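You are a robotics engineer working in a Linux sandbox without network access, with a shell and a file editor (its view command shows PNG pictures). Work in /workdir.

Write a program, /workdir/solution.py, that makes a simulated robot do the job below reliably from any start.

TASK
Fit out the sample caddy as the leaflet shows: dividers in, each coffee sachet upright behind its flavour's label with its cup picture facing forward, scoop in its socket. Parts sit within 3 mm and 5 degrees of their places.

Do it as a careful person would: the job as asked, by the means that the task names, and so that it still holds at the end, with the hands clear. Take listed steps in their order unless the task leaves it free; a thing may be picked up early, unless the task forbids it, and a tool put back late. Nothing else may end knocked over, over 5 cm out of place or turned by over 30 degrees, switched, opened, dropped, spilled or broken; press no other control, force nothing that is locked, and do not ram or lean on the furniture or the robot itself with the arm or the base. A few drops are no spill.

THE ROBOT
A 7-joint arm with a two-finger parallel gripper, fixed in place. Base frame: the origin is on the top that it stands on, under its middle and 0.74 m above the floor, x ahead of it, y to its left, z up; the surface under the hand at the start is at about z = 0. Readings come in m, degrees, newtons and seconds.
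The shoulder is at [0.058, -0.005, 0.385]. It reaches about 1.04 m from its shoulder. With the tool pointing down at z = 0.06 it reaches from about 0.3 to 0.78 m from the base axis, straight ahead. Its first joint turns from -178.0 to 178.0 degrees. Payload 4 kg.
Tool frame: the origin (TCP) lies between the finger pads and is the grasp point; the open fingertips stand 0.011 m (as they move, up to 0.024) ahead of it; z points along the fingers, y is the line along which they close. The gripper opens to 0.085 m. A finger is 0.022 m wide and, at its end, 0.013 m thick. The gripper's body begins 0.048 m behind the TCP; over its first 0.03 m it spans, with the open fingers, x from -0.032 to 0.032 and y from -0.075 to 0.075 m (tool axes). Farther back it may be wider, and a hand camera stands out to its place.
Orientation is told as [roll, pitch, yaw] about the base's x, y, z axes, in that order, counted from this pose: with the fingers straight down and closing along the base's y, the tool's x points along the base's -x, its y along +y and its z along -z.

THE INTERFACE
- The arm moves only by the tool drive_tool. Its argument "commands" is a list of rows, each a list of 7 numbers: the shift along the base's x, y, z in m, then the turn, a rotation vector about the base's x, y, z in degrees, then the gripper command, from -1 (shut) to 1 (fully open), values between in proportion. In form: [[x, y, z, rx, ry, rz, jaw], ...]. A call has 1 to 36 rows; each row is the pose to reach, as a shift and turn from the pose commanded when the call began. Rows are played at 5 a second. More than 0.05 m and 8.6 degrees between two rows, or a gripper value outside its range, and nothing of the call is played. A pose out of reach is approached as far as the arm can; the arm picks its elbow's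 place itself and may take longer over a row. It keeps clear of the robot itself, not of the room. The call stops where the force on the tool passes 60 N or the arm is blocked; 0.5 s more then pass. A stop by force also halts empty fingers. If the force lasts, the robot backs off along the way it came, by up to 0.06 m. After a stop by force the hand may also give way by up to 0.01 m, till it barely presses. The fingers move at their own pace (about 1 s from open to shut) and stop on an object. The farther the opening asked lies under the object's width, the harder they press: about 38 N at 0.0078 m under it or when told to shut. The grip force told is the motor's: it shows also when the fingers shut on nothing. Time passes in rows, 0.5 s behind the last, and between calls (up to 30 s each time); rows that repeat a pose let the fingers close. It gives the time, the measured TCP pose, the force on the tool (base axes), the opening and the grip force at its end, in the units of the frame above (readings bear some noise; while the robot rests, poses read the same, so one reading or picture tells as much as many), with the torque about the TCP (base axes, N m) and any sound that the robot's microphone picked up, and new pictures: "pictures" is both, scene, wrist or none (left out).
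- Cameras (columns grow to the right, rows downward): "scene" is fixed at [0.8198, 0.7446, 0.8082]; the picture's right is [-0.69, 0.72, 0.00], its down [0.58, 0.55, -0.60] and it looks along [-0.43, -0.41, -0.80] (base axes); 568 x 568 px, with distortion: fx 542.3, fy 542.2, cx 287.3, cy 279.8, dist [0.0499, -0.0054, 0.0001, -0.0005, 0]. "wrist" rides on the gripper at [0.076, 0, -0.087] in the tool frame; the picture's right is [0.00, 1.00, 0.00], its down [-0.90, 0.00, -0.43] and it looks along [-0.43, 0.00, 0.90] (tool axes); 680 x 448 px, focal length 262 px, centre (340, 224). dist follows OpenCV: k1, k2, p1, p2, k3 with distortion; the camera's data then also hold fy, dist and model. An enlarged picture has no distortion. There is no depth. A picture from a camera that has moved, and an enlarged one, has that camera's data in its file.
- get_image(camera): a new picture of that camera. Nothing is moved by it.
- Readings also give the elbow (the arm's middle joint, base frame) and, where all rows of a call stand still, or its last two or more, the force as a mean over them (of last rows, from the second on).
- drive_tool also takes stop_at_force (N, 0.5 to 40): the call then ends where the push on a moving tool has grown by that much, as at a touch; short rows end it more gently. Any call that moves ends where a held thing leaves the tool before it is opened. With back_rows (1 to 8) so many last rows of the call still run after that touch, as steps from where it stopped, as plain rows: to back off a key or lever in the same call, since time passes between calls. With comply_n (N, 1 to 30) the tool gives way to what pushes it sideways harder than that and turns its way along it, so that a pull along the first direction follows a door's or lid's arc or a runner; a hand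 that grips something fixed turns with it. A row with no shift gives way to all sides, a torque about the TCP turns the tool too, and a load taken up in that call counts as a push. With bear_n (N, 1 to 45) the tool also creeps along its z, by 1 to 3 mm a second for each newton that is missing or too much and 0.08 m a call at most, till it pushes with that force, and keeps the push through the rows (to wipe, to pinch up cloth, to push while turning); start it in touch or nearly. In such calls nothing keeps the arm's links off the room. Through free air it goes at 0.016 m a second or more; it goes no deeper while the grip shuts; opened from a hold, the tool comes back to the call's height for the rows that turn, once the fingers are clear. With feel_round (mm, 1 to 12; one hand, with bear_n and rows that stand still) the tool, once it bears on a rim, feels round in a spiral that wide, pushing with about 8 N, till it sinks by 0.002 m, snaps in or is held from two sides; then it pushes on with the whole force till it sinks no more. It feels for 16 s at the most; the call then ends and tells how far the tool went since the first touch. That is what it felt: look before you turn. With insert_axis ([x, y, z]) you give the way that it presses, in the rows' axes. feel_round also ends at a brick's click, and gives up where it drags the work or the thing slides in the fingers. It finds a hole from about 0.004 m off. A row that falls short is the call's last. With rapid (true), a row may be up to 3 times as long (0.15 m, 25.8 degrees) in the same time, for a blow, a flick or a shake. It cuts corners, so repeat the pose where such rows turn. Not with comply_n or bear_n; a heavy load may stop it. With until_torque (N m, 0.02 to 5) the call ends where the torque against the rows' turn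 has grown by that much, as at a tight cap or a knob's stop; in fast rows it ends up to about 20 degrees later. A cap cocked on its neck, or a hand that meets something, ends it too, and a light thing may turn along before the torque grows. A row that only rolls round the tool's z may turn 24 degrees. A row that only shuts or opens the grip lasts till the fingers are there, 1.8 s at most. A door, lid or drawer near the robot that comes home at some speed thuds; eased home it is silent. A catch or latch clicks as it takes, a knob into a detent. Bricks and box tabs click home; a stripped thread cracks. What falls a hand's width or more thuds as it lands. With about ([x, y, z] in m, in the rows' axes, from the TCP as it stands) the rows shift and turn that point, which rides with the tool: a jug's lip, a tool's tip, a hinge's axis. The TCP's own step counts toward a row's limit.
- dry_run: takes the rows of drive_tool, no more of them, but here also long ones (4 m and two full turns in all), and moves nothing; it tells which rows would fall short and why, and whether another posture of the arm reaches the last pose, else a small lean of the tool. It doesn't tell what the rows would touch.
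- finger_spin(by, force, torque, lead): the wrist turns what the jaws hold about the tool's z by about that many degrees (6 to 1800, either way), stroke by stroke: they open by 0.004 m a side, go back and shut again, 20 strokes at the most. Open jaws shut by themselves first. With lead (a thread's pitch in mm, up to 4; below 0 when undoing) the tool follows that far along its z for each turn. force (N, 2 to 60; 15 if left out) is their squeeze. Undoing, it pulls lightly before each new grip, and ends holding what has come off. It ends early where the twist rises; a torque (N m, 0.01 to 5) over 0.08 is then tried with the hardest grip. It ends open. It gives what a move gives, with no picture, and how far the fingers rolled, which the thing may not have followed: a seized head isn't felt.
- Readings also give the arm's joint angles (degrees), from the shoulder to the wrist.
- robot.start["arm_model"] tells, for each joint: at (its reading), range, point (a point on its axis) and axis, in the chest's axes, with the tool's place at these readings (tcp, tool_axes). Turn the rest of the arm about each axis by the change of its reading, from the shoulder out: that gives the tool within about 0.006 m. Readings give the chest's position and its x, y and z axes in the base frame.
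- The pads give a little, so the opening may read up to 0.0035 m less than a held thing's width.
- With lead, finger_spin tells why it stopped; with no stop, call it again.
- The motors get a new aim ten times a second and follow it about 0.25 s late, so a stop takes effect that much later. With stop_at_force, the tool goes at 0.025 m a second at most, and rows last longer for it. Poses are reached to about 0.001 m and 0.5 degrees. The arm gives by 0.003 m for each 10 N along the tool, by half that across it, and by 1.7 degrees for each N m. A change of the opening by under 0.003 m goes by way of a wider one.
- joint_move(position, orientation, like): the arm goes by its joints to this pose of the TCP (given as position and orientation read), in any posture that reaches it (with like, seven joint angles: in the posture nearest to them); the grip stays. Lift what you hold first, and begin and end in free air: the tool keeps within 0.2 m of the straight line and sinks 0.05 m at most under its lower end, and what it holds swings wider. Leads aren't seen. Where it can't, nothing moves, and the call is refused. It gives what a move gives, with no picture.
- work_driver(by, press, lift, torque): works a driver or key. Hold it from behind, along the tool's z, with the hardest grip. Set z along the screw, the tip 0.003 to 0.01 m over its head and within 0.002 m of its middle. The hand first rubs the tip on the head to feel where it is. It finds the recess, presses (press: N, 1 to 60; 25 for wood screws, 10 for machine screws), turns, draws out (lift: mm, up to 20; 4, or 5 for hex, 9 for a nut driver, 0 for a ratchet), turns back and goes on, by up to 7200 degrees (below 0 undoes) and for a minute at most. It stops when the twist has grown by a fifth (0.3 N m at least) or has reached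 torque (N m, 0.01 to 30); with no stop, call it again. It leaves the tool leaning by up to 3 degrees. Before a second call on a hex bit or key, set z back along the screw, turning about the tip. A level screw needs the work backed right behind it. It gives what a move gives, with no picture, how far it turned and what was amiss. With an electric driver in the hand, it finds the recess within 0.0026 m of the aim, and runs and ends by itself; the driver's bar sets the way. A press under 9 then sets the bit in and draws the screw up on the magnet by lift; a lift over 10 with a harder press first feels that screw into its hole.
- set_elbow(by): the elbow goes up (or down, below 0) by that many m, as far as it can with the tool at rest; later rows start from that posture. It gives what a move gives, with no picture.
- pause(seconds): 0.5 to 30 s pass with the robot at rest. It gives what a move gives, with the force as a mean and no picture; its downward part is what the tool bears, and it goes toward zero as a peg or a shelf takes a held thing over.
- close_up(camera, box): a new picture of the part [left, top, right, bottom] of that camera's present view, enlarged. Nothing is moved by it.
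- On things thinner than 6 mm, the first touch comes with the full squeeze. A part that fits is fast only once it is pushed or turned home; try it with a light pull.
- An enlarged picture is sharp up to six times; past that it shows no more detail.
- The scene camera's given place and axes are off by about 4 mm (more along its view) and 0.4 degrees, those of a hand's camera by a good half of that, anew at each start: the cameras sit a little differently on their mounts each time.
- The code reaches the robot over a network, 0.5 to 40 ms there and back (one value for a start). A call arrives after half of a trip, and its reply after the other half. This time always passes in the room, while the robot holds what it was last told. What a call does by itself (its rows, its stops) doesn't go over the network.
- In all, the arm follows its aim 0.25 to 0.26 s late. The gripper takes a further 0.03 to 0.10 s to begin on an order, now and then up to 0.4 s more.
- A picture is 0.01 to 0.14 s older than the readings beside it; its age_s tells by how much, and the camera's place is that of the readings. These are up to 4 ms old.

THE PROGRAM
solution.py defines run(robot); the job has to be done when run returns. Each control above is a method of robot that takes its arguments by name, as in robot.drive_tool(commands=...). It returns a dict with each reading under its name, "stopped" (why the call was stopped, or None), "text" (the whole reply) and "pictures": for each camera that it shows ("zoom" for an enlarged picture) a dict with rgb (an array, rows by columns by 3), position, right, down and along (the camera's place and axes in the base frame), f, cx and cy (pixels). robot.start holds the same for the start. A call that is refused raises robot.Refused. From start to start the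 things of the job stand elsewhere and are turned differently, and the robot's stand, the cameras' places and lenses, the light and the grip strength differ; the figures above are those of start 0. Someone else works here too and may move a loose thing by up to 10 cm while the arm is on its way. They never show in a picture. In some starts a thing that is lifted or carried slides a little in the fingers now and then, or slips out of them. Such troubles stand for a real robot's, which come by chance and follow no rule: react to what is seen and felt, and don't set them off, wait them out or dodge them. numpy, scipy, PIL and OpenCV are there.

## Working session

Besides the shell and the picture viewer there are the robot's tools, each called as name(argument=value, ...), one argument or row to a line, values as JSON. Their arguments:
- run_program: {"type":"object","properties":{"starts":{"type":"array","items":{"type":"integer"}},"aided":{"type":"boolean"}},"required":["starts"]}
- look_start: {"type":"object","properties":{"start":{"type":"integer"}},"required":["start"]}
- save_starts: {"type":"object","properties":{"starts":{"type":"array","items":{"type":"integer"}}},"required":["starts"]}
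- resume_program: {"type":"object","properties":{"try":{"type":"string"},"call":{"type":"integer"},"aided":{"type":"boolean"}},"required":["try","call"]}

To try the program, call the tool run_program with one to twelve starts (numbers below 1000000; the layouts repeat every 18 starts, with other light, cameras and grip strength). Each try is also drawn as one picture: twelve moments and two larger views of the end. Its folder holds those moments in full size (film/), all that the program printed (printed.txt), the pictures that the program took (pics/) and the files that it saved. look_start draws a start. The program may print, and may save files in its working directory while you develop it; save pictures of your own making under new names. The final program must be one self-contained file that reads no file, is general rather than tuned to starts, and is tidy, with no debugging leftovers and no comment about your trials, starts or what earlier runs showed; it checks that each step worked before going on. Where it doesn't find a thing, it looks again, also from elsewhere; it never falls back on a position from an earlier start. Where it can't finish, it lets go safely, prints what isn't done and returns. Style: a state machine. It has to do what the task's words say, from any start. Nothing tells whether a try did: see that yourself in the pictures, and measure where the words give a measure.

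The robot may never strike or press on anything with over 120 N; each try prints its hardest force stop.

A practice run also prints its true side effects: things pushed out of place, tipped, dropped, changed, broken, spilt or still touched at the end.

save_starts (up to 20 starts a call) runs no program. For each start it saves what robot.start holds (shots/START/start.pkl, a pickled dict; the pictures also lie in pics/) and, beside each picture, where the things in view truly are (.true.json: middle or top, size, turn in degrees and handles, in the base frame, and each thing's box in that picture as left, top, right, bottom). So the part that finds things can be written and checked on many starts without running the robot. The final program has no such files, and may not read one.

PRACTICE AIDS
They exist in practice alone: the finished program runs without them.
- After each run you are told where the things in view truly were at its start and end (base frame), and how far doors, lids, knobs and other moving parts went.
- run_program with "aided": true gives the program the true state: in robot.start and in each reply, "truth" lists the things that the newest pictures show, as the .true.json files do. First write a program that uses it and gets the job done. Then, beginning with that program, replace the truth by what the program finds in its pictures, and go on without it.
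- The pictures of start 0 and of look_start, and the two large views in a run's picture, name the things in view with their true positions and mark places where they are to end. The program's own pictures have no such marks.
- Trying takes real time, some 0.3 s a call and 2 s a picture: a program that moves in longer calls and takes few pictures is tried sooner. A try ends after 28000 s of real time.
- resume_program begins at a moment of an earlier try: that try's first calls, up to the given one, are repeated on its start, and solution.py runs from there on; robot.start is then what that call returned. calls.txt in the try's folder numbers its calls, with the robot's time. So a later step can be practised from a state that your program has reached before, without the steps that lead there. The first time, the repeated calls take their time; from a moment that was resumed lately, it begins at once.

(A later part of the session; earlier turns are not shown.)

View /tmp/o.png

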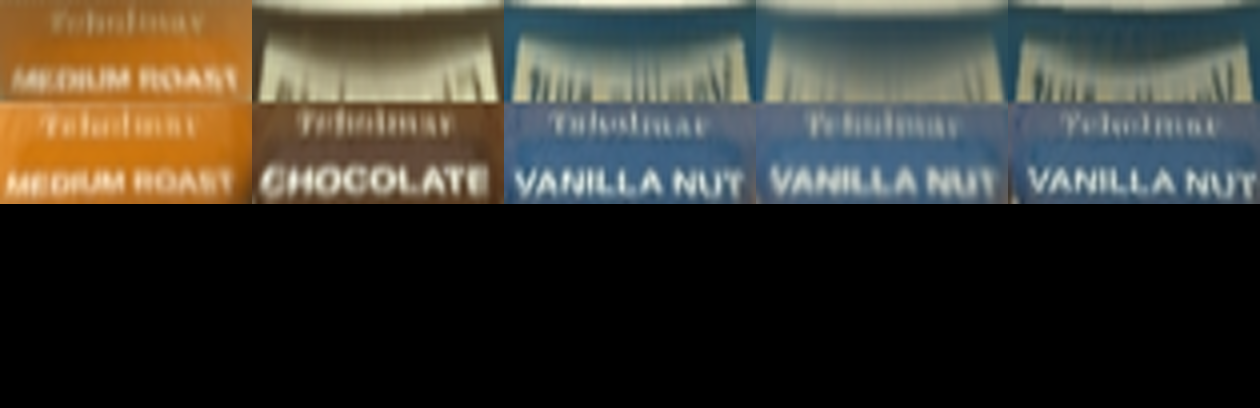

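```bash
cd /workdir && ls && wc -l src/*.py && cat src/i_task.py
```

```text
__pycache__
base.py
build.sh
calib0.py
dev.py
dev.sh
ex3.py
ex4.py
ex5.py
ex6.py
ex7.py
ex8.py
ex9.py
explore1.py
explore2.py
lay.py
m_motion.py
mont.py
montage.py
mount0.npy
par.sh
pics
runs
shots
solution.py
src
src_v1
start0
sum.sh
t_board.py
t_board2.py
t_check.py
t_find.py
t_kin.py
t_stock.py
tools.py
z_dev.py
   88 src/a_geo.py
  109 src/c_view.py
   92 src/d_match.py
  147 src/e_arm.py
  147 src/f_shapes.py
  211 src/g_find.py
  179 src/h_plan.py
  377 src/i_task.py
 1350 total
# ---------------------------------------------------------------------------- the job

class State(Enum):
    LOCATE = auto()         # find the board
    SURVEY = auto()         # look over the whole board
    MEASURE = auto()        # measure the caddy and read its labels
    TAKE_STOCK = auto()     # find the parts that aren't in yet
    CHOOSE = auto()         # pick the next step and a part for it
    AIM = auto()            # look at that part closely
    GRASP = auto()
    CARRY = auto()
    INSERT = auto()
    RELEASE = auto()
    PRESS = auto()          # press a divider home
    CHECK = auto()          # see that the part sits where it should
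    PUT_BACK = auto()
    LEAVE = auto()
    DONE = auto()


SURVEY_EYES = ((-320, 70), (-320, -110), (-130, -140), (130, -140), (320, -110), (320, 70), (130, 120), (-130, 120))
NUDGES = ((0, 0), (0, 0), (1.6, 0), (-1.6, 0), (0, 1.3), (0, -1.3), (1.5, 1.5), (-1.5, -1.5), (-1.5, 1.5), (1.5, -1.5),
          (4, 0), (-4, 0), (0, 3), (0, -3))
MAX_SURVEYS, MAX_TRIES = 16, 12


class Fitter:
    """The state machine. Each state is a method that returns the next state."""

    def __init__(self, robot):
        self.robot, self.arm = robot, Arm(robot)
        self.board = self.mat = self.caddy = self.job = self.plan = None
        self.hold = None            # the tool's pose in the frame of the held part
        self.mount, self.gain = np.eye(4), np.ones(3)
        self.jobs, self.loose, self.racks, self.views = [], [], [], []
        self.surveys, self.fresh = 0, False

    def run(self):
        state = State.LOCATE
        while state is not State.DONE:
            try:
                state = getattr(self, state.name.lower())()
            except self.robot.Refused:
                state = State.DONE if state is State.LEAVE else State.LEAVE
        if not self.jobs:
            print("Not done: the caddy and its labels weren't found.")
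        for job in self.jobs:
            if not job.done:
                print(f"Not done: {job.kind.name} in the {job.where}.")

    # ---- helpers

    def seated(self):
        return [Part(job.kind, self.caddy @ job.seat) for job in self.jobs if job.done]

    def room(self, without=None):
        parts = [part for part in self.loose + self.seated() if part is not without]
        return Room(self.board, self.mat, self.caddy, parts)

    def in_caddy(self, T):
        return distance_to(CADDY_SOLID, self.caddy, spot(T)) < 0

    def holding(self):
        return self.hold is not None and self.arm.width > 0.3 * self.plan.width

    def travel(self, goal):
        """Go to a tool pose over whatever is in the way."""
        arm, points = self.arm, hand_points(max(self.arm.opening, self.arm.width))
        if self.hold is not None:
            points = np.vstack([points, apply(inverse(self.hold), self.plan.part.kind.body)])
        if arm.follow(journey(arm, self.room(), goal, points)) and arm.joints[5] > 0:
            return True
        if arm.stopped:
            return False
        return arm.unwind(goal) and arm.follow(journey(arm, self.room(), goal, points))

    def picture(self):
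        view = self.arm.picture()
        view.place(self.mount)
        view.balance(self.gain)
        return view

    def look(self, eyes, subject, **options):
        self.travel(viewpoint(self.arm, self.room(), eyes, subject, **options))
        return self.picture()

    def look_at(self, kind, T, sides):
        """A picture from a little in front of a part (-1) or behind it (1)."""
        top = apply(T, grid([-kind.length / 2, kind.length / 2], [0], [kind.height]))
        subject = top if upright(T) else np.vstack([top, top - kind.height * T[:3, 2]])
        height = 115 + max(kind.length, 70) / 2
        aside = unit(np.cross(Z, T[:3, 0] + 1e-6 * X))
        return self.look([subject.mean(axis=0) + height * (Z + 0.3 * side * aside) for side in sides], subject)

    def rim_views(self, views, parts=()):
        """The views without the parts that may hide the caddy's rim."""
        lumps = [lump for part in [*self.seated(), *parts] if part.kind.height > RIM + 10 for lump in part.lumps()]
        return [view.without(lump + 0.1 * (lump - lump.mean(axis=0)) for lump in lumps) for view in views]

    def caddy_in(self, view, parts=()):
        """The caddy's pose as this picture has it: the arm's readings drift a little from place to place."""
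        caddy, _, agreeing = fit_rim(self.caddy, self.mount, self.rim_views([view], parts), False)
        return caddy if agreeing > 25 and norm(spot(caddy) - spot(self.caddy)) < 5 else self.caddy

    def back_off(self, by=35):
        self.arm.move(self.arm.mean @ pose(-by * Z), 15)

    def let_go(self):
        """Open the fingers a little and draw them back."""
        self.hold = None
        self.arm.grip(min(max(self.arm.opening, self.arm.width + 10), 85))
        self.back_off(40)

    # ---- finding

    def set_board(self, board):
        """Take this as the board's pose, turned to face the way that the caddy does."""
        front = board if self.caddy is None else self.caddy
        self.board = board @ turned(Z, 180 * (board[:3, 1] @ front[:3, 1] < 0))

    def locate(self):
        for bearing in (45, 0, 90, -45, None):
            self.views.append(View(self.robot.get_image(camera="scene")["pictures"]["scene"]))
            board = find_board(self.views)
            if board is not None:
                self.set_board(board)
                return State.SURVEY
            if bearing is not None:
                self.arm.shift((380 - self.arm.at[2]) * Z)
                self.arm.move(tool_pose(spot(turned(Z, bearing), (480, 0, 380)), bearing, -20))
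                self.views.append(self.picture())
        return State.LEAVE

    def survey(self):
        self.surveys += 1
        if self.surveys > MAX_SURVEYS:
            return State.LEAVE
        self.arm.shift(max(200 - self.arm.at[2], 0) * Z)
        self.arm.opening = 85
        stops = np.array(SURVEY_EYES) * (1, 0.9, 0.8)[(self.surveys - 1) % 3]
        first = norm(apply(self.board, np.column_stack([stops, np.full(len(stops), 300)])) - self.arm.at).argmin()
        self.views = [self.look([spot(self.board, (x, y, 335))], [spot(self.board, (0.85 * x, 0.25 * y, 60))])
                      for x, y in np.roll(stops, -first, axis=0)]
        return State.MEASURE

    def measure(self):
        self.gain = colour_gain(self.views, board_places(self.board, 10, -20))
        for view in self.views:
            view.balance(self.gain)
        value, board = fit_board(self.views)
        if value < 0.07:
            return State.LOCATE
        shift, caddy = norm(spot(board) - spot(self.board)), find_caddy(board, self.views)
        self.caddy = self.caddy if caddy is None else caddy
        self.racks = self.racks if shift < 5 else []
        self.set_board(board)
        if caddy is None or shift > 40:
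            return State.SURVEY
        yaw = heading(caddy[:3, 0])
        rim = apply(caddy, grid([-100, 100], [0], [RIM]))
        self.views += [self.look([spot(caddy, eye)], rim, yaws=yaw + np.array(turns)) for eye, turns in (
            ((-20, 0, 270), [0]), ((0, -130, 255), [-90, 90]), ((20, 0, 270), [180]))]
        self.caddy, self.mount, agreeing = fit_rim(caddy, self.mount, self.rim_views(self.views), not self.jobs)
        for view in self.views:
            view.place(self.mount)
        if not self.jobs:
            labels = read_labels(self.caddy, self.views[-2:-1])
            if labels is None or agreeing < 150:
                return State.SURVEY
            self.jobs = leaflet_steps(labels)
        return State.TAKE_STOCK

    def take_stock(self):
        wanted = Counter(job.kind for job in self.jobs if not job.done)
        self.loose = find_loose(wanted, self.board, self.caddy, self.views)
        self.mat = open_mat(self.board, self.views, [part for part in self.loose if not upright(part.pose)])
        self.fresh = True
        return State.CHOOSE

    # ---- planning

    def stands(self, part, room):
        """Where a part can be stood for a new grip."""
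        if part.kind is SCOOP:
            return self.caddy @ pose(SOCKET) @ turned(Z, np.arange(0, 360, 15))
        if part.kind.reversible:
            vacant = [rack.pose @ turned(Z, turn) for rack in self.racks for turn in (0, 180) if rack.kind is part.kind
                      and not any(overlap(rack, other) for other in self.loose if other is not part)]
            return np.reshape(vacant, (-1, 4, 4))
        return room.places_for(self.arm, part.kind, np.eye(4))

    def beds(self, part, room):
        """Where a lying part can be laid with space around it."""
        return room.places_for(self.arm, part.kind, max(part.kind.rests(False), key=lambda T: T[2] @ part.pose[2]))

    def way(self, part, room, detours):
        """The first move of the best way to the present job's seat, or None. On a detour a part is
        stood up for a new grip, or first laid where there is space for that."""
        kind, standing = part.kind, upright(part.pose)
        if standing:
            seats = self.caddy @ self.job.seat @ turned(Z, [0, 180] if kind.reversible else [0])
            for plan in plans(self.arm, room, part, pinches(kind), seats):
                return replace(plan, final=True)
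        for stand in (True, False)[:min(detours, 2 - standing)]:
            targets = self.stands(part, room) if stand else self.beds(part, room)
            for grasps in grips(part, stand):
                ways = (replace(plan, cost=plan.cost + onward.cost + 100)
                        for plan in plans(self.arm, room, part, grasps, targets)
                        if (onward := self.way(Part(kind, plan.target), room, 1 - stand)))
                if best := min(islice(ways, 8), key=lambda plan: plan.cost, default=None):
                    return best
        return None

    def choose(self):
        """Detours need the mat as it is now, so they are planned only on a fresh survey."""
        self.job = next((job for job in self.jobs if not job.done and job.tries < MAX_TRIES), None)
        if self.job is None:
            return State.LEAVE
        parts = [part for part in self.loose if part.kind is self.job.kind]
        for detours in (0, 2)[:1 + self.fresh]:
            ways = [plan for part in parts if (plan := self.way(part, self.room(part), detours))]
            if ways:
                self.plan = min(ways, key=lambda plan: plan.cost)
                self.job.tries += 1
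                return State.AIM
        self.job.tries += 4 * self.fresh
        return State.SURVEY

    def aim(self):
        part = self.plan.part
        self.arm.opening = self.plan.opening
        views = []
        for sides in ((-1, 1), (1, -1)):
            views.append(self.look_at(part.kind, part.pose, sides))
            found = settle(part.kind, part.pose, views, 2)
            if quality(part.kind, found, views) > 0.4:
                part.pose = found
                self.plan = self.way(part, self.room(part), 2)
                return State.GRASP if self.plan else State.CHOOSE
        return State.SURVEY

    # ---- handling

    def grasp(self):
        arm, plan = self.arm, self.plan
        tool = plan.part.pose @ plan.grasp
        arm.opening = plan.opening
        if not self.travel(tool @ pose(-35 * Z)):
            return State.SURVEY
        for back, step in ((8, 10), (0, 3)):
            if not arm.move(tool @ pose(-back * Z), step, stop_at_force=3):
                break
        if norm(arm.at - spot(tool)) > 5:
            self.back_off()
            return State.SURVEY
        error = inverse(tool) @ arm.pose
        arm.grip(0)
        if not max(0.3 * plan.width, plan.width - 5) < arm.width < plan.width + 4:
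            arm.opening = plan.opening
            self.let_go()
            return State.SURVEY
        self.hold = plan.grasp @ pose(spot(error) * [1, 0, 1], turn_of(error) * Y)
        self.loose.remove(plan.part)
        if upright(plan.part.pose) and not self.in_caddy(plan.part.pose):
            self.racks.append(plan.part)
        return State.CARRY

    def mouth(self):
        """How high the held part's foot is above its target when it enters the caddy or a rack."""
        if not self.in_caddy(self.plan.target):
            return RACK
        return (SOCKET_TOP if self.job.kind is SCOOP else RIM) - FLOOR

    def carry(self):
        self.arm.shift(40 * Z, 20)
        above = moved(self.plan.target, (self.mouth() + 40) * Z) @ self.hold
        arrived = self.holding() and self.travel(above)
        if not self.holding():
            self.let_go()
            return State.SURVEY
        return State.INSERT if arrived else State.PUT_BACK

    def height(self):
        """How high the held part is above its target."""
        return (self.arm.pose @ inverse(self.hold))[2, 3] - self.plan.target[2, 3]

    def line_up(self, target):
        """Bring the held part to this pose. The arm turns in coarse steps, so a long part may need a few goes."""
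        goal = target @ self.hold
        self.arm.move(goal, 8, stop_at_force=3)
        for _ in range(5):
            if self.arm.stopped or abs(turn_of(self.arm.pose @ inverse(goal))[2]) * self.plan.part.kind.length < 35:
                break
            self.arm.follow([goal @ turned(Z, 2), goal])

    def lower(self, foot, *legs):
        """Lower the held part toward this place of its foot, in legs of (height, step), till it touches."""
        for height, step in legs:
            if not self.arm.shift(foot + height * Z - spot(self.arm.mean @ inverse(self.hold)), step, stop_at_force=3):
                break

    def insert(self):
        target, mouth = self.plan.target, self.mouth()
        self.line_up(moved(target, (mouth + 27) * Z))
        if self.in_caddy(target):
            view = self.picture()
            if caddy_gone(self.caddy, self.rim_views([view])):
                return State.PUT_BACK
            target = self.caddy_in(view) @ inverse(self.caddy) @ target
        for nudge in NUDGES:
            aim = target @ pose((*nudge, 0))
            self.line_up(moved(aim, (mouth + 22) * Z))
            self.lower(spot(aim), (mouth + 14, 8), (mouth - 8, 2), (12, 8), (-4, 3))
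            if not self.holding():
                self.let_go()
                return State.CHECK if self.plan.final else State.SURVEY
            if self.height() < mouth - 14:
                return State.RELEASE
            self.arm.shift(max(mouth + 22 - self.height(), 5) * Z, 8)
        return State.PUT_BACK

    def release(self):
        plan, proud = self.plan, self.height() > 3
        self.let_go()
        if plan.final:
            return State.PRESS if proud and plan.part.kind.reversible else State.CHECK
        self.loose.append(Part(plan.part.kind, plan.target))
        return State.SURVEY if plan.target is plan.part.pose else State.CHOOSE

    def press(self):
        """Press with the shut fingertips, which also tells whether the divider is home. If not, take it out."""
        arm, kind, seat = self.arm, self.job.kind, self.plan.target
        arm.grip(0)
        tool = seat @ self.plan.grasp
        tool = moved(tool, (spot(seat)[2] + kind.height - apply(tool, hand_points(0))[:, 2].min()) * Z)
        arm.move(moved(tool, -4 * Z), 5, stop_at_force=6)
        proud = arm.at[2] - tool[2, 3]
        arm.shift(25 * Z, 15)
        if proud > 4:
            part = Part(kind, moved(seat, proud * Z))
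            for self.plan in plans(arm, self.room(), part, pinches(kind), self.stands(part, self.room())):
                self.loose.append(part)
                return State.GRASP
        return State.CHECK

    def check(self):
        job, seat = self.job, self.caddy @ self.job.seat
        self.arm.opening = 24
        for side in (-1, -1.6, 1):
            view = self.look_at(job.kind, seat, [side])
            if sits(job.kind, self.caddy_in(view, [Part(job.kind, seat)]) @ job.seat, [view]):
                job.done, self.fresh = True, False
                return State.CHOOSE
        return State.SURVEY

    def put_back(self):
        """Bring the held part back to where it came from; if that fails too, set it down where it is."""
        plan = self.plan
        if plan.target is not plan.part.pose:
            plan.target, plan.final = plan.part.pose, False
            return State.CARRY
        self.set_down()
        return State.SURVEY

    def set_down(self):
        self.arm.shift((BOARD_TOP - self.arm.at[2]) * Z, 8, stop_at_force=3)
        self.let_go()

    def leave(self):
        if self.holding():
            self.set_down()
        self.arm.shift(max(260 - self.arm.at[2], 0) * Z)
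        return State.DONE


def run(robot):
    Fitter(robot).run()
```

```bash
cd /workdir && cat src/a_geo.py src/c_view.py src/d_match.py
```

```text
"""Fit out the sample caddy: dividers, sachets behind their labels, scoop.

Lengths are in mm and angles in degrees. A pose is a 4 x 4 matrix in the base frame.
The frame of a part has its origin in the middle of its foot, x along it, y from its
front to its back and z up.
"""
from collections import Counter
from copy import copy
from dataclasses import dataclass, replace
from enum import Enum, auto
from itertools import islice

import cv2
import numpy as np
from scipy.ndimage import gaussian_filter1d
from scipy.optimize import least_squares
from scipy.spatial.transform import Rotation

# ---------------------------------------------------------------------------- geometry

X, Y, Z = np.eye(3)


def pose(at=(0, 0, 0), turn=(0, 0, 0)):
    """Poses from positions and rotation vectors; both may be stacked."""
    at, turn = np.broadcast_arrays(np.asarray(at, float), np.asarray(turn, float))
    T = np.zeros(at.shape[:-1] + (4, 4))
    R = Rotation.from_rotvec(np.radians(turn.reshape(-1, 3))).as_matrix()
    T[..., :3, :3], T[..., :3, 3], T[..., 3, 3] = R.reshape(at.shape + (3,)), at, 1
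    return T


def turned(axis, angle):
    return pose(turn=np.multiply.outer(angle, axis))


def inverse(T):
    return np.linalg.inv(T)


def apply(T, points):
    return np.asarray(points, float) @ np.swapaxes(T[..., :3, :3], -1, -2) + T[..., None, :3, 3]


def spot(T, point=(0, 0, 0)):
    return T[..., :3, :3] @ np.asarray(point, float) + T[..., :3, 3]


def turn_of(T):
    return Rotation.from_matrix(T[..., :3, :3]).as_rotvec(degrees=True)


def norm(v):
    return np.linalg.norm(v, axis=-1)


def unit(v):
    return v / np.maximum(norm(v), 1e-9)[..., None]


def dot(a, b):
    return (a * b).sum(-1)


def wrap(angle, period=360):
    return (angle + period / 2) % period - period / 2


def heading(v):
    return np.degrees(np.arctan2(v[..., 1], v[..., 0]))


def angle_about(axis, a, b):
    return np.degrees(np.arctan2(dot(axis, np.cross(a, b)), dot(a, b) - dot(a, axis) * dot(b, axis)))


def angle_between(a, b):
    return np.degrees(np.arccos(np.clip(dot(unit(a), unit(b)), -1, 1)))


def grid(*axes):
    return np.stack(np.meshgrid(*axes, indexing="ij"), -1).reshape(-1, len(axes)).astype(float)


def span(low, high, step):
    return np.linspace(low, high, int(np.ceil(abs(high - low) / step)) + 1)


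# ---------------------------------------------------------------------------- pictures

MAT, WOOD, PAPER, ORANGE, BROWN, BLUE, LIT = range(7)
MAT_COLOUR = np.array([96.0, 124.0, 100.0])     # every picture is balanced to this


def ramp(value, zero, one):
    return np.clip((value - zero) / (one - zero), 0, 1)


def chroma(rgb):
    """How red and how yellow the pixels are, whatever their brightness."""
    red, green, blue = np.moveaxis(np.log(rgb + 8), -1, 0)
    return red - green, green - blue


def tones(rgb):
    """For each material, how much each pixel looks like it (1) or like the bare mat instead (below 0)."""
    red, yellow = chroma(rgb)
    light = rgb[..., 0]
    mat = ramp(red, -0.06, -0.16) * ramp(yellow, 0.02, 0.14) * ramp(yellow, 0.55, 0.4)
    ruddy = ramp(red, 0.02, 0.11) * ramp(red - yellow / 2, 0.01, 0.09) * ramp(light, 200, 150) * ramp(yellow, 0.7, 0.55)
    dusky = ramp(red, -0.06, 0.04) * ramp(light, 135, 95) * ramp(yellow, 0.08, 0.16) * ramp(yellow, 0.46, 0.36)
    materials = [ramp(red, 0.02, 0.12) * ramp(yellow, 0.1, 0.2) * ramp(yellow, 0.85, 0.7),
                 ramp(red, -0.12, -0.04) * ramp(red, 0.15, 0.08) * ramp(yellow, 0.52, 0.38) * ramp(light, 90, 140),
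                 ramp(red, 0.22, 0.34) * ramp(yellow, 0.52, 0.78),
                 np.maximum(ruddy, dusky),
                 ramp(red, -0.05, -0.2) * ramp(yellow, 0.1, -0.08),
                 ramp(light, 60, 260)]
    return [mat] + [material - 0.6 * mat for material in materials]


class View:
    """A picture with the place of the camera that took it."""

    def __init__(self, picture):
        self.rgb = cv2.GaussianBlur(np.uint8(picture["rgb"]), (0, 0), 0.6)
        axes = np.column_stack([picture[name] for name in ("right", "down", "along")])
        self.told = pose(1000 * np.asarray(picture["position"]), turn_of(axes))
        self.focal = picture["f"], picture.get("fy", picture["f"])
        self.centre = picture["cx"] - 0.5, picture["cy"] - 0.5
        self.lens = picture.get("dist")
        self.place(np.eye(4))
        self.balance(np.ones(3))
        self.clear = np.full(self.rgb.shape[:2], 255, np.uint8)

    def without(self, lumps):
        """The same view, blind where these convex lumps are."""
        view = copy(self)
        view.clear = self.clear.copy()
        for corners in lumps:
            outline = np.stack(self.pixels(corners)[:2], -1)
            cv2.fillConvexPoly(view.clear, cv2.convexHull(outline.astype(np.int32)), 0)
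        return view

    def place(self, mount):
        """Correct the camera's pose by the error of its mount."""
        self.pose = self.told @ mount
        self.eye = spot(self.pose)

    def balance(self, gain):
        self.gain, self.maps = gain.astype(np.float32), {}

    def project(self, local):
        depth = np.maximum(local[..., 2], 1)
        x, y = local[..., 0] / depth, local[..., 1] / depth
        if self.lens is not None:
            square = np.minimum(x * x + y * y, 1)
            bulge = 1 + square * (self.lens[0] + square * (self.lens[1] + square * self.lens[4]))
            x, y = x * bulge, y * bulge
        return self.centre[0] + self.focal[0] * x, self.centre[1] + self.focal[1] * y, depth

    def pixels(self, points):
        return self.project((points - self.eye) @ self.pose[:3, :3])

    def colours(self, u, v):
        """Balanced colours at these pixels; NaN where nothing of the room is seen."""
        return np.where(lookup(self.clear, u, v)[..., None] == 255, lookup(self.rgb * self.gain, u, v), np.nan)

    def tone_maps(self, level):
        """The tones as bytes, blurred twice as much at each level."""
        if level not in self.maps:
            self.maps[level] = np.uint8([cv2.GaussianBlur(m, (0, 0), 2 ** (level - 1)) for m in self.tone_maps(0)]
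                                        if level else 100.5 + 100 * np.array(tones(self.rgb * self.gain)))
        return self.maps[level]

    def likeness(self, tone, u, v, blur=0):
        """How much these pixels look like the given materials; NaN where nothing is seen."""
        maps, (height, width) = self.tone_maps(int(np.round(np.log2(max(blur, 0.5)))) + 1), self.clear.shape
        values = lookup(maps.reshape(-1, width), u, v + height * tone) * np.float32(0.01) - 1
        return np.where(lookup(self.clear, u, v) == 255, values, np.float32("nan"))


def lookup(image, u, v):
    """The image's values between its pixels; 0 outside it."""
    maps = np.zeros((2, 1 + u.size // 1000, 1000), np.float32)
    maps.reshape(2, -1)[:, :u.size] = u.ravel(), v.ravel()
    values = cv2.remap(image, *maps.clip(-9, 9999), cv2.INTER_LINEAR)
    return values.reshape(maps[0].size, -1)[:u.size].reshape(u.shape + image.shape[2:])


def colour_gain(views, points, reddest=-0.08):
    """The factors that give the mat, seen at some of these points, its true colour."""
    seen = np.vstack([view.colours(*view.pixels(points)[:2]) / view.gain for view in views])
    red, yellow = chroma(seen)
    green = (red < reddest) & (yellow > 0) & (yellow < 0.5)
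    return MAT_COLOUR / np.median(seen[green], axis=0) if green.sum() > 50 else np.ones(3)


# ---------------------------------------------------------------------------- matching

RANDOM = np.random.default_rng(0)


def marks(tone, at, out=(0, 0, 0), face=(0, 0, 0), depth=9, telling=False):
    """Rows that describe a thing's look: points of one material. Where out is given, the
    material ends that way, and lasts for depth the other way. Where face is given, the
    point shows only from that side. The points of each material have to match as a group,
    and so do the telling points."""
    at = np.atleast_2d(at)
    return np.column_stack([np.broadcast_to(v, (len(at), n)) for v, n in
                            ((at, 3), (out, 3), (face, 3), (depth, 1), (tone, 1), (-1 if telling else tone, 1))]).astype(np.float32)


def evidence(look, poses, views, scale):
    """Per pose: how well the materials match, how clear their edges are, and how many views show it.
    Views count the more the more steeply they look down, as less is hidden from them."""
    at, out, face, depth, tone = look[:, :3], look[:, 3:6], look[:, 6:9], look[:, 9:10], look[:, 10]
    edge = out.any(axis=1)
    points = np.vstack([at - out * np.minimum(scale, depth), (at + out * scale)[edge]])
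    tone = np.concatenate([tone, tone[edge]])
    steep = np.array([unit(view.eye - spot(poses))[:, 2] ** 4 for view in views], np.float32)
    groups = (look[:, 11:] == np.unique(look[:, 11])).astype(np.float32)
    match, shown = np.zeros((2, len(poses), groups.shape[1]))
    contrast, edges = np.zeros((2, len(poses)))
    for view, worth in zip(views, ramp(steep / steep.max(axis=0), 0.2, 1)):
        if not worth.any():
            continue
        local = (inverse(view.pose) @ poses[worth > 0]).astype(np.float32)
        u, v, distance = view.project(points @ local[:, :3, :3].transpose(0, 2, 1) + local[:, None, :3, 3])
        like = view.likeness(tone, u, v, 0.5 * scale * view.focal[0] / max(distance[:, 0].mean(), 80))
        eye = -((local[:, None, :3, 3] @ local[:, :3, :3])[:, 0] + at.mean(axis=0))
        weight = np.where(face.any(axis=1), ramp(unit(eye) @ face.T, 0.08, 0.25), 1) * worth[worth > 0, None]
        inside = like[:, :len(look)]
        step = inside[:, edge] - like[:, len(look):]
        match[worth > 0] += np.nan_to_num(inside * weight) @ groups
        shown[worth > 0] += (np.isfinite(inside) * weight) @ groups
        contrast[worth > 0] += np.nansum(step * weight[:, edge], axis=1)
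        edges[worth > 0] += np.sum(np.isfinite(step) * weight[:, edge], axis=1)
    match = np.prod(np.maximum((match + 0.05) / (shown + 0.1), 0.01), axis=1) ** (1 / groups.shape[1])
    return match, contrast / (edges + 1e-6), shown.sum(axis=1) / len(look)


def score(look, poses, views, scale, least=0):
    """How well the pictures bear out each of the poses; 0 where they show less of the look than least."""
    batches = np.array_split(poses, 1 + len(poses) * len(look) // 300000)
    match, contrast, shown = np.hstack([evidence(look, batch, views, scale) for batch in batches])
    if look[:, 3:6].any():
        match = match ** 2 * (contrast + 0.03)
    return match * shown / (shown + 0.3) * (shown >= least)


def displaced(look, T, steps):
    """Poses shifted along and turned about the thing's own axes, which pass through the middle of its look."""
    pivot = look[:, :3].mean(axis=0)
    return T @ pose(pivot + steps[..., :3], steps[..., 3:]) @ pose(-pivot)


def refine(look, start, views, spread, scales):
    """The best pose near start. spread tells how far to search along and about the thing's axes."""
    reach = np.array(spread, float)
    mean, cover = np.zeros(6), np.diag(reach ** 2)
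    for scale in scales:
        for _ in range(3):
            steps = RANDOM.multivariate_normal(mean, cover, 40 * np.count_nonzero(reach))
            steps[0] = mean
            best = steps[np.argsort(-score(look, displaced(look, start, steps), views, scale))[:len(steps) // 8]]
            cover = (best - mean).T @ (best - mean) / len(best) + np.diag((reach * scale / 60) ** 2)
            mean = best.mean(axis=0)
    return displaced(look, start, mean)


def polish(look, T, views, spread):
    """Move the pose to the middle of the score's peak, one axis at a time."""
    for reach in [*np.diag(spread)[np.flatnonzero(spread)]] * 2:
        steps = np.outer(span(-1, 1, 0.06), reach)
        values = score(look, displaced(look, T, steps), views, 1.5)
        weights = np.maximum(values - values.max() + 0.3 * np.ptp(values), 0) + 1e-12
        T = displaced(look, T, weights @ steps / weights.sum())
    return T


def peaks(poses, values, apart, count):
    """The best poses, no two of them nearer than apart."""
    found, values = [], values.copy()
    while len(found) < count and values.max(initial=0) > 0:
        found.append(poses[values.argmax()])
        values[norm(spot(poses) - spot(found[-1])) < apart] = 0
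    return np.reshape(found, (-1, 4, 4))
```

```bash
cd /workdir && cat src/e_arm.py src/f_shapes.py
```

```text
# ---------------------------------------------------------------------------- the arm

DOWN = np.diag([1.0, -1.0, -1.0, 1.0])
CAMERA = pose((76, 0, -87)) @ turned(Y, -25.4) @ turned(Z, 90)      # in the tool's frame


def tool_pose(at, yaw, lean=0):
    return pose(at) @ turned(Z, yaw) @ turned(Y, lean) @ DOWN


def moved(T, shift):
    return pose(shift) @ T


def yaw_and_tilt(T):
    """An orientation as a turn about the vertical and then a tilt (a rotation vector)."""
    tilt = unit(np.cross(-Z, T[:3, 2])) * angle_between(-Z, T[:3, 2])
    return heading((pose(turn=-tilt) @ T)[:3, 0]), tilt


def tip_reach(opening):
    """How far the fingertips stand ahead of the TCP."""
    return 24 - 13 * (opening / 85) ** 2.6


def hand_outline(opening):
    """Convex lumps that cover what the wrist camera sees of the hand."""
    half, tip = opening / 2, tip_reach(opening)
    lumps = [grid([-8, 19], [-110, 110], [-60, -33])]
    for side in (-1, 1):
        pad = grid([-12, 12], [side * (half - 1), side * (half + 14)], [tip - 40, tip + 1])
        knuckle = grid([-14, 16], [side * (half - 1), side * (half + 34)], [tip - 70, tip - 46])
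        lumps += [pad, knuckle]
    return lumps


class Arm:
    """Moves the tool and keeps the last readings."""

    def __init__(self, robot):
        self.robot, self.opening = robot, 85.0
        model = robot.start["arm_model"]
        joints = 1000 * np.array(model["point"])
        self.shoulder = 1000 * np.array(robot.start["chest position"]) + [*joints[0, :2], joints[1, 2]]
        self.upper, self.fore = norm(joints[3] - joints[1]), norm(joints[5] - joints[3])
        self.hand = norm(1000 * np.array(model["tcp"]) - joints[5])
        self.note(robot.start)

    def note(self, reply):
        turn = Rotation.from_euler("xyz", reply["orientation"], degrees=True).as_rotvec(degrees=True)
        self.pose = pose(1000 * np.array(reply["position"]), turn) @ turned(Y, 180)
        self.at, self.width = spot(self.pose), 1000 * reply["width"]
        self.joints = np.array(reply["joint angles"])
        self.mean, self.doubt = self.pose, 1
        self.stopped, self.fell_short = reply["stopped"], "out of reach" in reply["text"]
        _, _, side, up = self.arm_plane(self.pose)
        elbow = 1000 * np.array(reply["elbow"]) - self.shoulder
        self.swivel = np.arctan2(elbow @ side, elbow @ up)

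    def arm_plane(self, T):
        reach = spot(T, (0, 0, -self.hand)) - self.shoulder
        side = unit(np.cross(Z, reach))
        return norm(reach), unit(reach), side, np.cross(unit(reach), side)

    def posture(self, T, swivel):
        """The wrist's distance from the shoulder and the last three joint angles at tool poses."""
        reach, ahead, side, up = self.arm_plane(T)
        along = (self.upper ** 2 - self.fore ** 2 + reach ** 2) / (2 * reach)
        across = np.sqrt(np.maximum(self.upper ** 2 - along ** 2, 1))
        elbow = ahead * along[..., None] + (up * np.cos(swivel) + side * np.sin(swivel)) * across[..., None]
        fore, tool = unit(ahead * reach[..., None] - elbow), T[..., :3, 2]
        bend = unit(np.cross(fore, tool))
        return (reach, -angle_about(fore, unit(np.cross(elbow, fore)), bend), angle_between(fore, tool),
                wrap(180 - angle_about(tool, bend, T[..., :3, 1])))

    def strain(self, T):
        """0 for easy tool poses, growing to 1 at the arm's limits."""
        strains = []
        for swivel in (0, self.swivel):
            reach, twist, bend, roll = self.posture(T, swivel)
            strains += [(reach - 690) / 32, (310 - reach) / 55, (abs(twist) - 60) / 50,
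                        (28 - bend) / 18, (bend - 98) / 16, (abs(roll) - 145) / 25]
        return np.maximum(np.max(strains, axis=0), 0)

    def route(self, start, goal, step=40):
        """Poses along the straight line, turning the way round that the wrist allows."""
        (yaw, tilt), (end_yaw, end_tilt) = yaw_and_tilt(start), yaw_and_tilt(goal)
        short = wrap(end_yaw - yaw)
        routes = []
        for turn in (short, short - np.copysign(360, short))[:1 + int(abs(short) > 12)]:
            count = max(norm(spot(goal) - spot(start)) / step, (abs(turn) + norm(end_tilt - tilt)) / 7.5, 1)
            part = np.linspace(0, 1, int(np.ceil(count)) + 1)[1:, None]
            routes.append(pose(spot(start) + part * (spot(goal) - spot(start)), tilt + part * (end_tilt - tilt))
                          @ turned(Z, yaw + part[:, 0] * turn) @ DOWN)
        return min(routes, key=lambda poses: len(poses) + 100 * self.jam(start, poses))

    def jam(self, start, poses):
        """Whether the last joint would have to pass its stop on the way."""
        roll = self.posture(np.concatenate([[start], poses]), self.swivel)[3]
        return bool(np.any(abs(np.diff(roll)) > 180))

    def drive(self, poses, **options):
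        """The arm lands a little differently each time, so moves count from the mean of its nearby landings."""
        start, jaw = self.mean, np.clip(self.opening / 42.5 - 1, -1, 1)
        rows = np.array([[*(spot(T) - spot(start)) / 1000, *turn_of(T @ inverse(start)), jaw] for T in poses])
        doubt = self.doubt + (norm(rows[-1, :3]) / 0.15 + norm(rows[-1, 3:6]) / 20) ** 2
        self.note(self.robot.drive_tool(commands=rows.tolist(), **options))
        if self.stopped or self.fell_short:
            return False
        self.mean, self.doubt = moved(self.pose, (spot(poses[-1]) - self.at) / (1 + doubt)), doubt / (1 + doubt)
        return True

    def follow(self, poses, **options):
        """Go through the poses; False if the arm was stopped or fell short."""
        batches = np.array_split(np.array([*poses, poses[-1]]), 1 + len(poses) // 22)
        return all(self.drive(batch, **options) for batch in batches)

    def move(self, goal, step=40, **options):
        return self.follow(self.route(self.mean, goal, step), **options)

    def shift(self, by, step=40, **options):
        return self.move(moved(self.mean, by), step, **options)

    def unwind(self, goal):
        """Rise, and go by the joints to an easy posture high above the goal."""
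        self.shift(max(340 - self.at[2], 0) * Z)
        above = tool_pose((*spot(goal)[:2], 340), yaw_and_tilt(goal)[0], 0)
        outward = (spot(above) - self.shoulder) * [1, 1, 0]
        above = moved(above, unit(outward) * (np.clip(norm(outward), 380, 600) - norm(outward)))
        angles = Rotation.from_matrix((above @ turned(Y, 180))[:3, :3]).as_euler("xyz", degrees=True)
        like = [heading(outward), 30, 0, 90, 0, 60, self.posture(above, 0)[3]]
        try:
            self.note(self.robot.joint_move(position=(spot(above) / 1000).tolist(), orientation=angles.tolist(),
                                            like=np.array(like).tolist()))
        except self.robot.Refused:
            return False
        return not self.stopped

    def grip(self, opening):
        self.opening = opening
        self.follow([self.mean])

    def picture(self):
        picture = self.robot.get_image(camera="wrist")["pictures"]["wrist"]
        return View(picture).without(apply(self.pose, lump) for lump in hand_outline(self.width))


# ---------------------------------------------------------------------------- the things

def rim_look(tone, x, y, z, step):
    """The edges of a level rectangle with these ranges of x and y."""
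    return np.vstack([look for k, side in enumerate((-1, 1)) for look in (
        marks(tone, grid(span(x[0] + 4, x[1] - 4, step), [y[k]], [z]), side * Y),
        marks(tone, grid([x[k]], span(y[0] + 4, y[1] - 4, step / 2), [z]), side * X))])


def divider_look(tone, length, slots, slot_heights):
    half = length / 2
    along = span(-half + 5, half - 5, length / 12)
    look = [marks(tone, grid(along, [0], [32, 46]))]
    for side in (-1, 1):
        look += [marks(WOOD, grid(along, [2 * side], [56]), unit(side * Y + Z), depth=3),
                 marks(WOOD, grid(along[::2], [2 * side], [0]), unit(side * Y - Z), depth=3),
                 marks(WOOD, grid([half * side], [0], span(20, 55, 5)), side * X),
                 marks(WOOD, grid(np.array(slots) - 2.5 * side, [0], slot_heights), side * X)]
    return np.vstack(look)


def sachet_look(tone):
    def on_face(side, xs, heights):
        points = grid(xs, [side], heights)
        points[:, 1] *= np.interp(points[:, 2], (20, 58, 86), (8.8, 5.8, 0.8))
        points[:, 1] *= np.sqrt(1 - (points[:, 0] / 35) ** 2)
        return points

    along = span(-30, 30, 7.5)
    look = [marks(tone, on_face(-1, along[1:-1], [63, 81]), face=-Y, telling=True),
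            marks(PAPER, on_face(1, along[2:-2], [62, 69, 76]), face=Y, telling=True)]
    for side in (-1, 1):
        look += [marks(tone, on_face(side, along[::2], [94]), face=side * Y),
                 marks(PAPER, on_face(side, [-22, 22], [35, 50]), face=side * Y),
                 marks(tone, grid(along, [0], [100]), unit(Z - side * Y), side * Y),
                 marks(tone, grid([34 * side], [0], span(62, 97, 5)), side * X, depth=3.5),
                 marks(PAPER, grid([34 * side], [0], [20, 35, 50]), side * X),
                 marks(PAPER, grid(along, [0], [100]), side * Y, depth=0),
                 marks(PAPER, grid([34 * side], [-0.3, 0, 0.3], [100]), side * X)]
    return np.vstack(look)


def scoop_look():
    def circle(count):
        return turned(Y, np.arange(count) * 360 / count)[:, :3, 0]

    dome = np.vstack([circle(count) * np.cos(up) + Y * np.sin(up)
                      for count, up in ((20, 0), (16, 0.4), (12, 0.8), (8, 1.2), (1, np.pi / 2))])
    around = np.tile(circle(8)[:, [0, 2, 1]], (5, 1))
    handle = 5 * around + np.outer(np.repeat(span(4, 68, 16), 8), Z)
    return np.vstack([marks(WOOD, BOWL + 18 * dome, dome), marks(WOOD, BOWL + 17 * circle(20), -Y),
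                      marks(WOOD, handle, around, depth=5), marks(WOOD, grid([-2, 0, 2], [0], [0]), -Z),
                      marks(WOOD, grid([0], [0], span(10, 100, 10)))])


def crest_look(tone, length):
    """The top edge of a divider, which is what tells it from the caddy's own wood."""
    along = span(-length / 2 + 6, length / 2 - 6, length / 20)
    return np.vstack([marks(tone, grid(along, [2 * side], [56]), side * Y, depth=2) for side in (-1, 1)])


@dataclass(eq=False)
class Kind:
    """A sort of part."""
    name: str
    size: tuple
    tone: int
    look: np.ndarray
    usual: tuple            # the scores of its look on the mat and of its crest in the caddy
    lying: tuple            # tilt and lift of the part on its back and on its front
    crest: np.ndarray = None        # what shows of it in the caddy
    solid: list = None      # boxes that enclose it, as (low corner, high corner)
    reversible: bool = False
    drop: float = 0         # it may be let go this far above its seat

    def __post_init__(self):
        self.length, thickness, self.height = self.size
        corner = np.array([self.length / 2, thickness / 2, 0])
        self.solid = self.solid or [(-corner, corner + self.height * Z)]
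        self.crest = self.look[self.look[:, 2] > 58] if self.crest is None else self.crest
        self.body = np.vstack([grid(*(span(a, b, 12) for a, b in zip(*box))) for box in self.solid])

    def rests(self, standing):
        if standing:
            return [np.eye(4)]
        return [pose(lift * Z, tilt * X) for tilt, lift in self.lying[self.reversible:]]


BOWL = np.array([0.0, -6.0, 91.0])      # the middle of the scoop's rim
FLAT = ((-90, 2), (90, 2))
LONG = Kind("long divider", (229, 4, 56), WOOD, divider_look(WOOD, 229, (-38, 38), (35, 43, 51)), (0.4, 0.14),
            FLAT, crest_look(LIT, 229), reversible=True)
SHORT = Kind("short divider", (73, 4, 56), BROWN, divider_look(BROWN, 73, (-13, 13), (5, 13, 21)), (0.22, 0.22),
             FLAT, crest_look(BROWN, 73), reversible=True, drop=20)
POUCH = [((-34, -9, 0), (34, 9, 58)), ((-34, -5, 58), (34, 5, 78)), ((-34, -3, 78), (34, 3, 100))]
SACHETS = [Kind(f"{flavour} sachet", (68, 18, 100), tone, sachet_look(tone), (0.18, 0.14),
                ((-92, 9.5), (92, 9.5)), solid=POUCH)
           for flavour, tone in (("medium roast", ORANGE), ("chocolate", BROWN), ("vanilla nut", BLUE))]
SCOOP = Kind("scoop", (36, 18, 109), WOOD, scoop_look(), (0.32, 0.2), ((-85.6, 5), (89.2, 5)),
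             solid=[((-5, -5, 0), (5, 5, 75)), ((-18, -6, 73), (18, 12, 109))], drop=8)

BOARD_HALF = np.array([357.5, 157.5])
BOARD_TOP = 8
RACK, CLUTTER = 22, 30      # the heights of the racks' cleats and of the tallest fitting on the mat
BOARD_LOOK = np.vstack([rim_look(MAT, BOARD_HALF[0] * np.array([-1, 1]), BOARD_HALF[1] * np.array([-1, 1]), 0, 50),
                        marks(MAT, grid(span(-300, 300, 150), [-100, 0, 100], [0]))])

# The caddy's origin is on the mat, under the middle of its box; the labels face -y.
FLOOR, RIM, SOCKET_TOP = 6, 51, 42
CADDY_RIM = rim_look(WOOD, (-121, 121), (-44, 44), RIM, 5)
CADDY_LOOK = np.vstack([CADDY_RIM[::3], rim_look(WOOD, (121, 153), (-16, 16), SOCKET_TOP, 8),
                        marks(WOOD, grid([-90, -30, 30, 90, 126, 148], [-11, 11], [SOCKET_TOP]))])
CADDY_SOLID = [((-121, -44, 0), (121, 44, RIM)), ((121, -16, 0), (153, 16, SOCKET_TOP))]
CADDY_WALLS = [((-121, -44, 0), (121, -37, RIM)), ((-121, 37, 0), (121, 44, RIM)), ((-121, -44, 0), (121, 44, FLOOR)),
               ((-121, -44, 0), (-112, 44, RIM)), ((112, -44, 0), (121, 44, RIM)), CADDY_SOLID[1]]
COLUMNS, ROWS = (-76, 0, 76), (26, 0, -26)
SOCKET = (137, 0, FLOOR)


@dataclass(eq=False)
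class Part:
    kind: Kind
    pose: np.ndarray

    def lumps(self):
        """The corners of each of its boxes."""
        return [apply(self.pose, grid(*zip(*box))) for box in self.kind.solid]


@dataclass(eq=False)
class Job:
    """One step of the leaflet: a kind of part and its seat in the caddy."""
    kind: Kind
    seat: np.ndarray
    where: str
    done: bool = False
    tries: int = 0


def leaflet_steps(labels):
    jobs = [Job(LONG, pose((0, y, FLOOR)), where) for y, where in ((13, "back grooves"), (-13, "front grooves"))]
    jobs += [Job(SHORT, pose((x, 0, FLOOR), 90 * Z), where) for x, where in ((-38, "left slots"), (38, "right slots"))]
    jobs += [Job(kind, pose((x, y, FLOOR)), f"{row} row") for y, row in zip(ROWS, ("back", "middle", "front"))
             for x, kind in zip(COLUMNS, labels)]
    return jobs + [Job(SCOOP, pose(SOCKET), "socket")]
```

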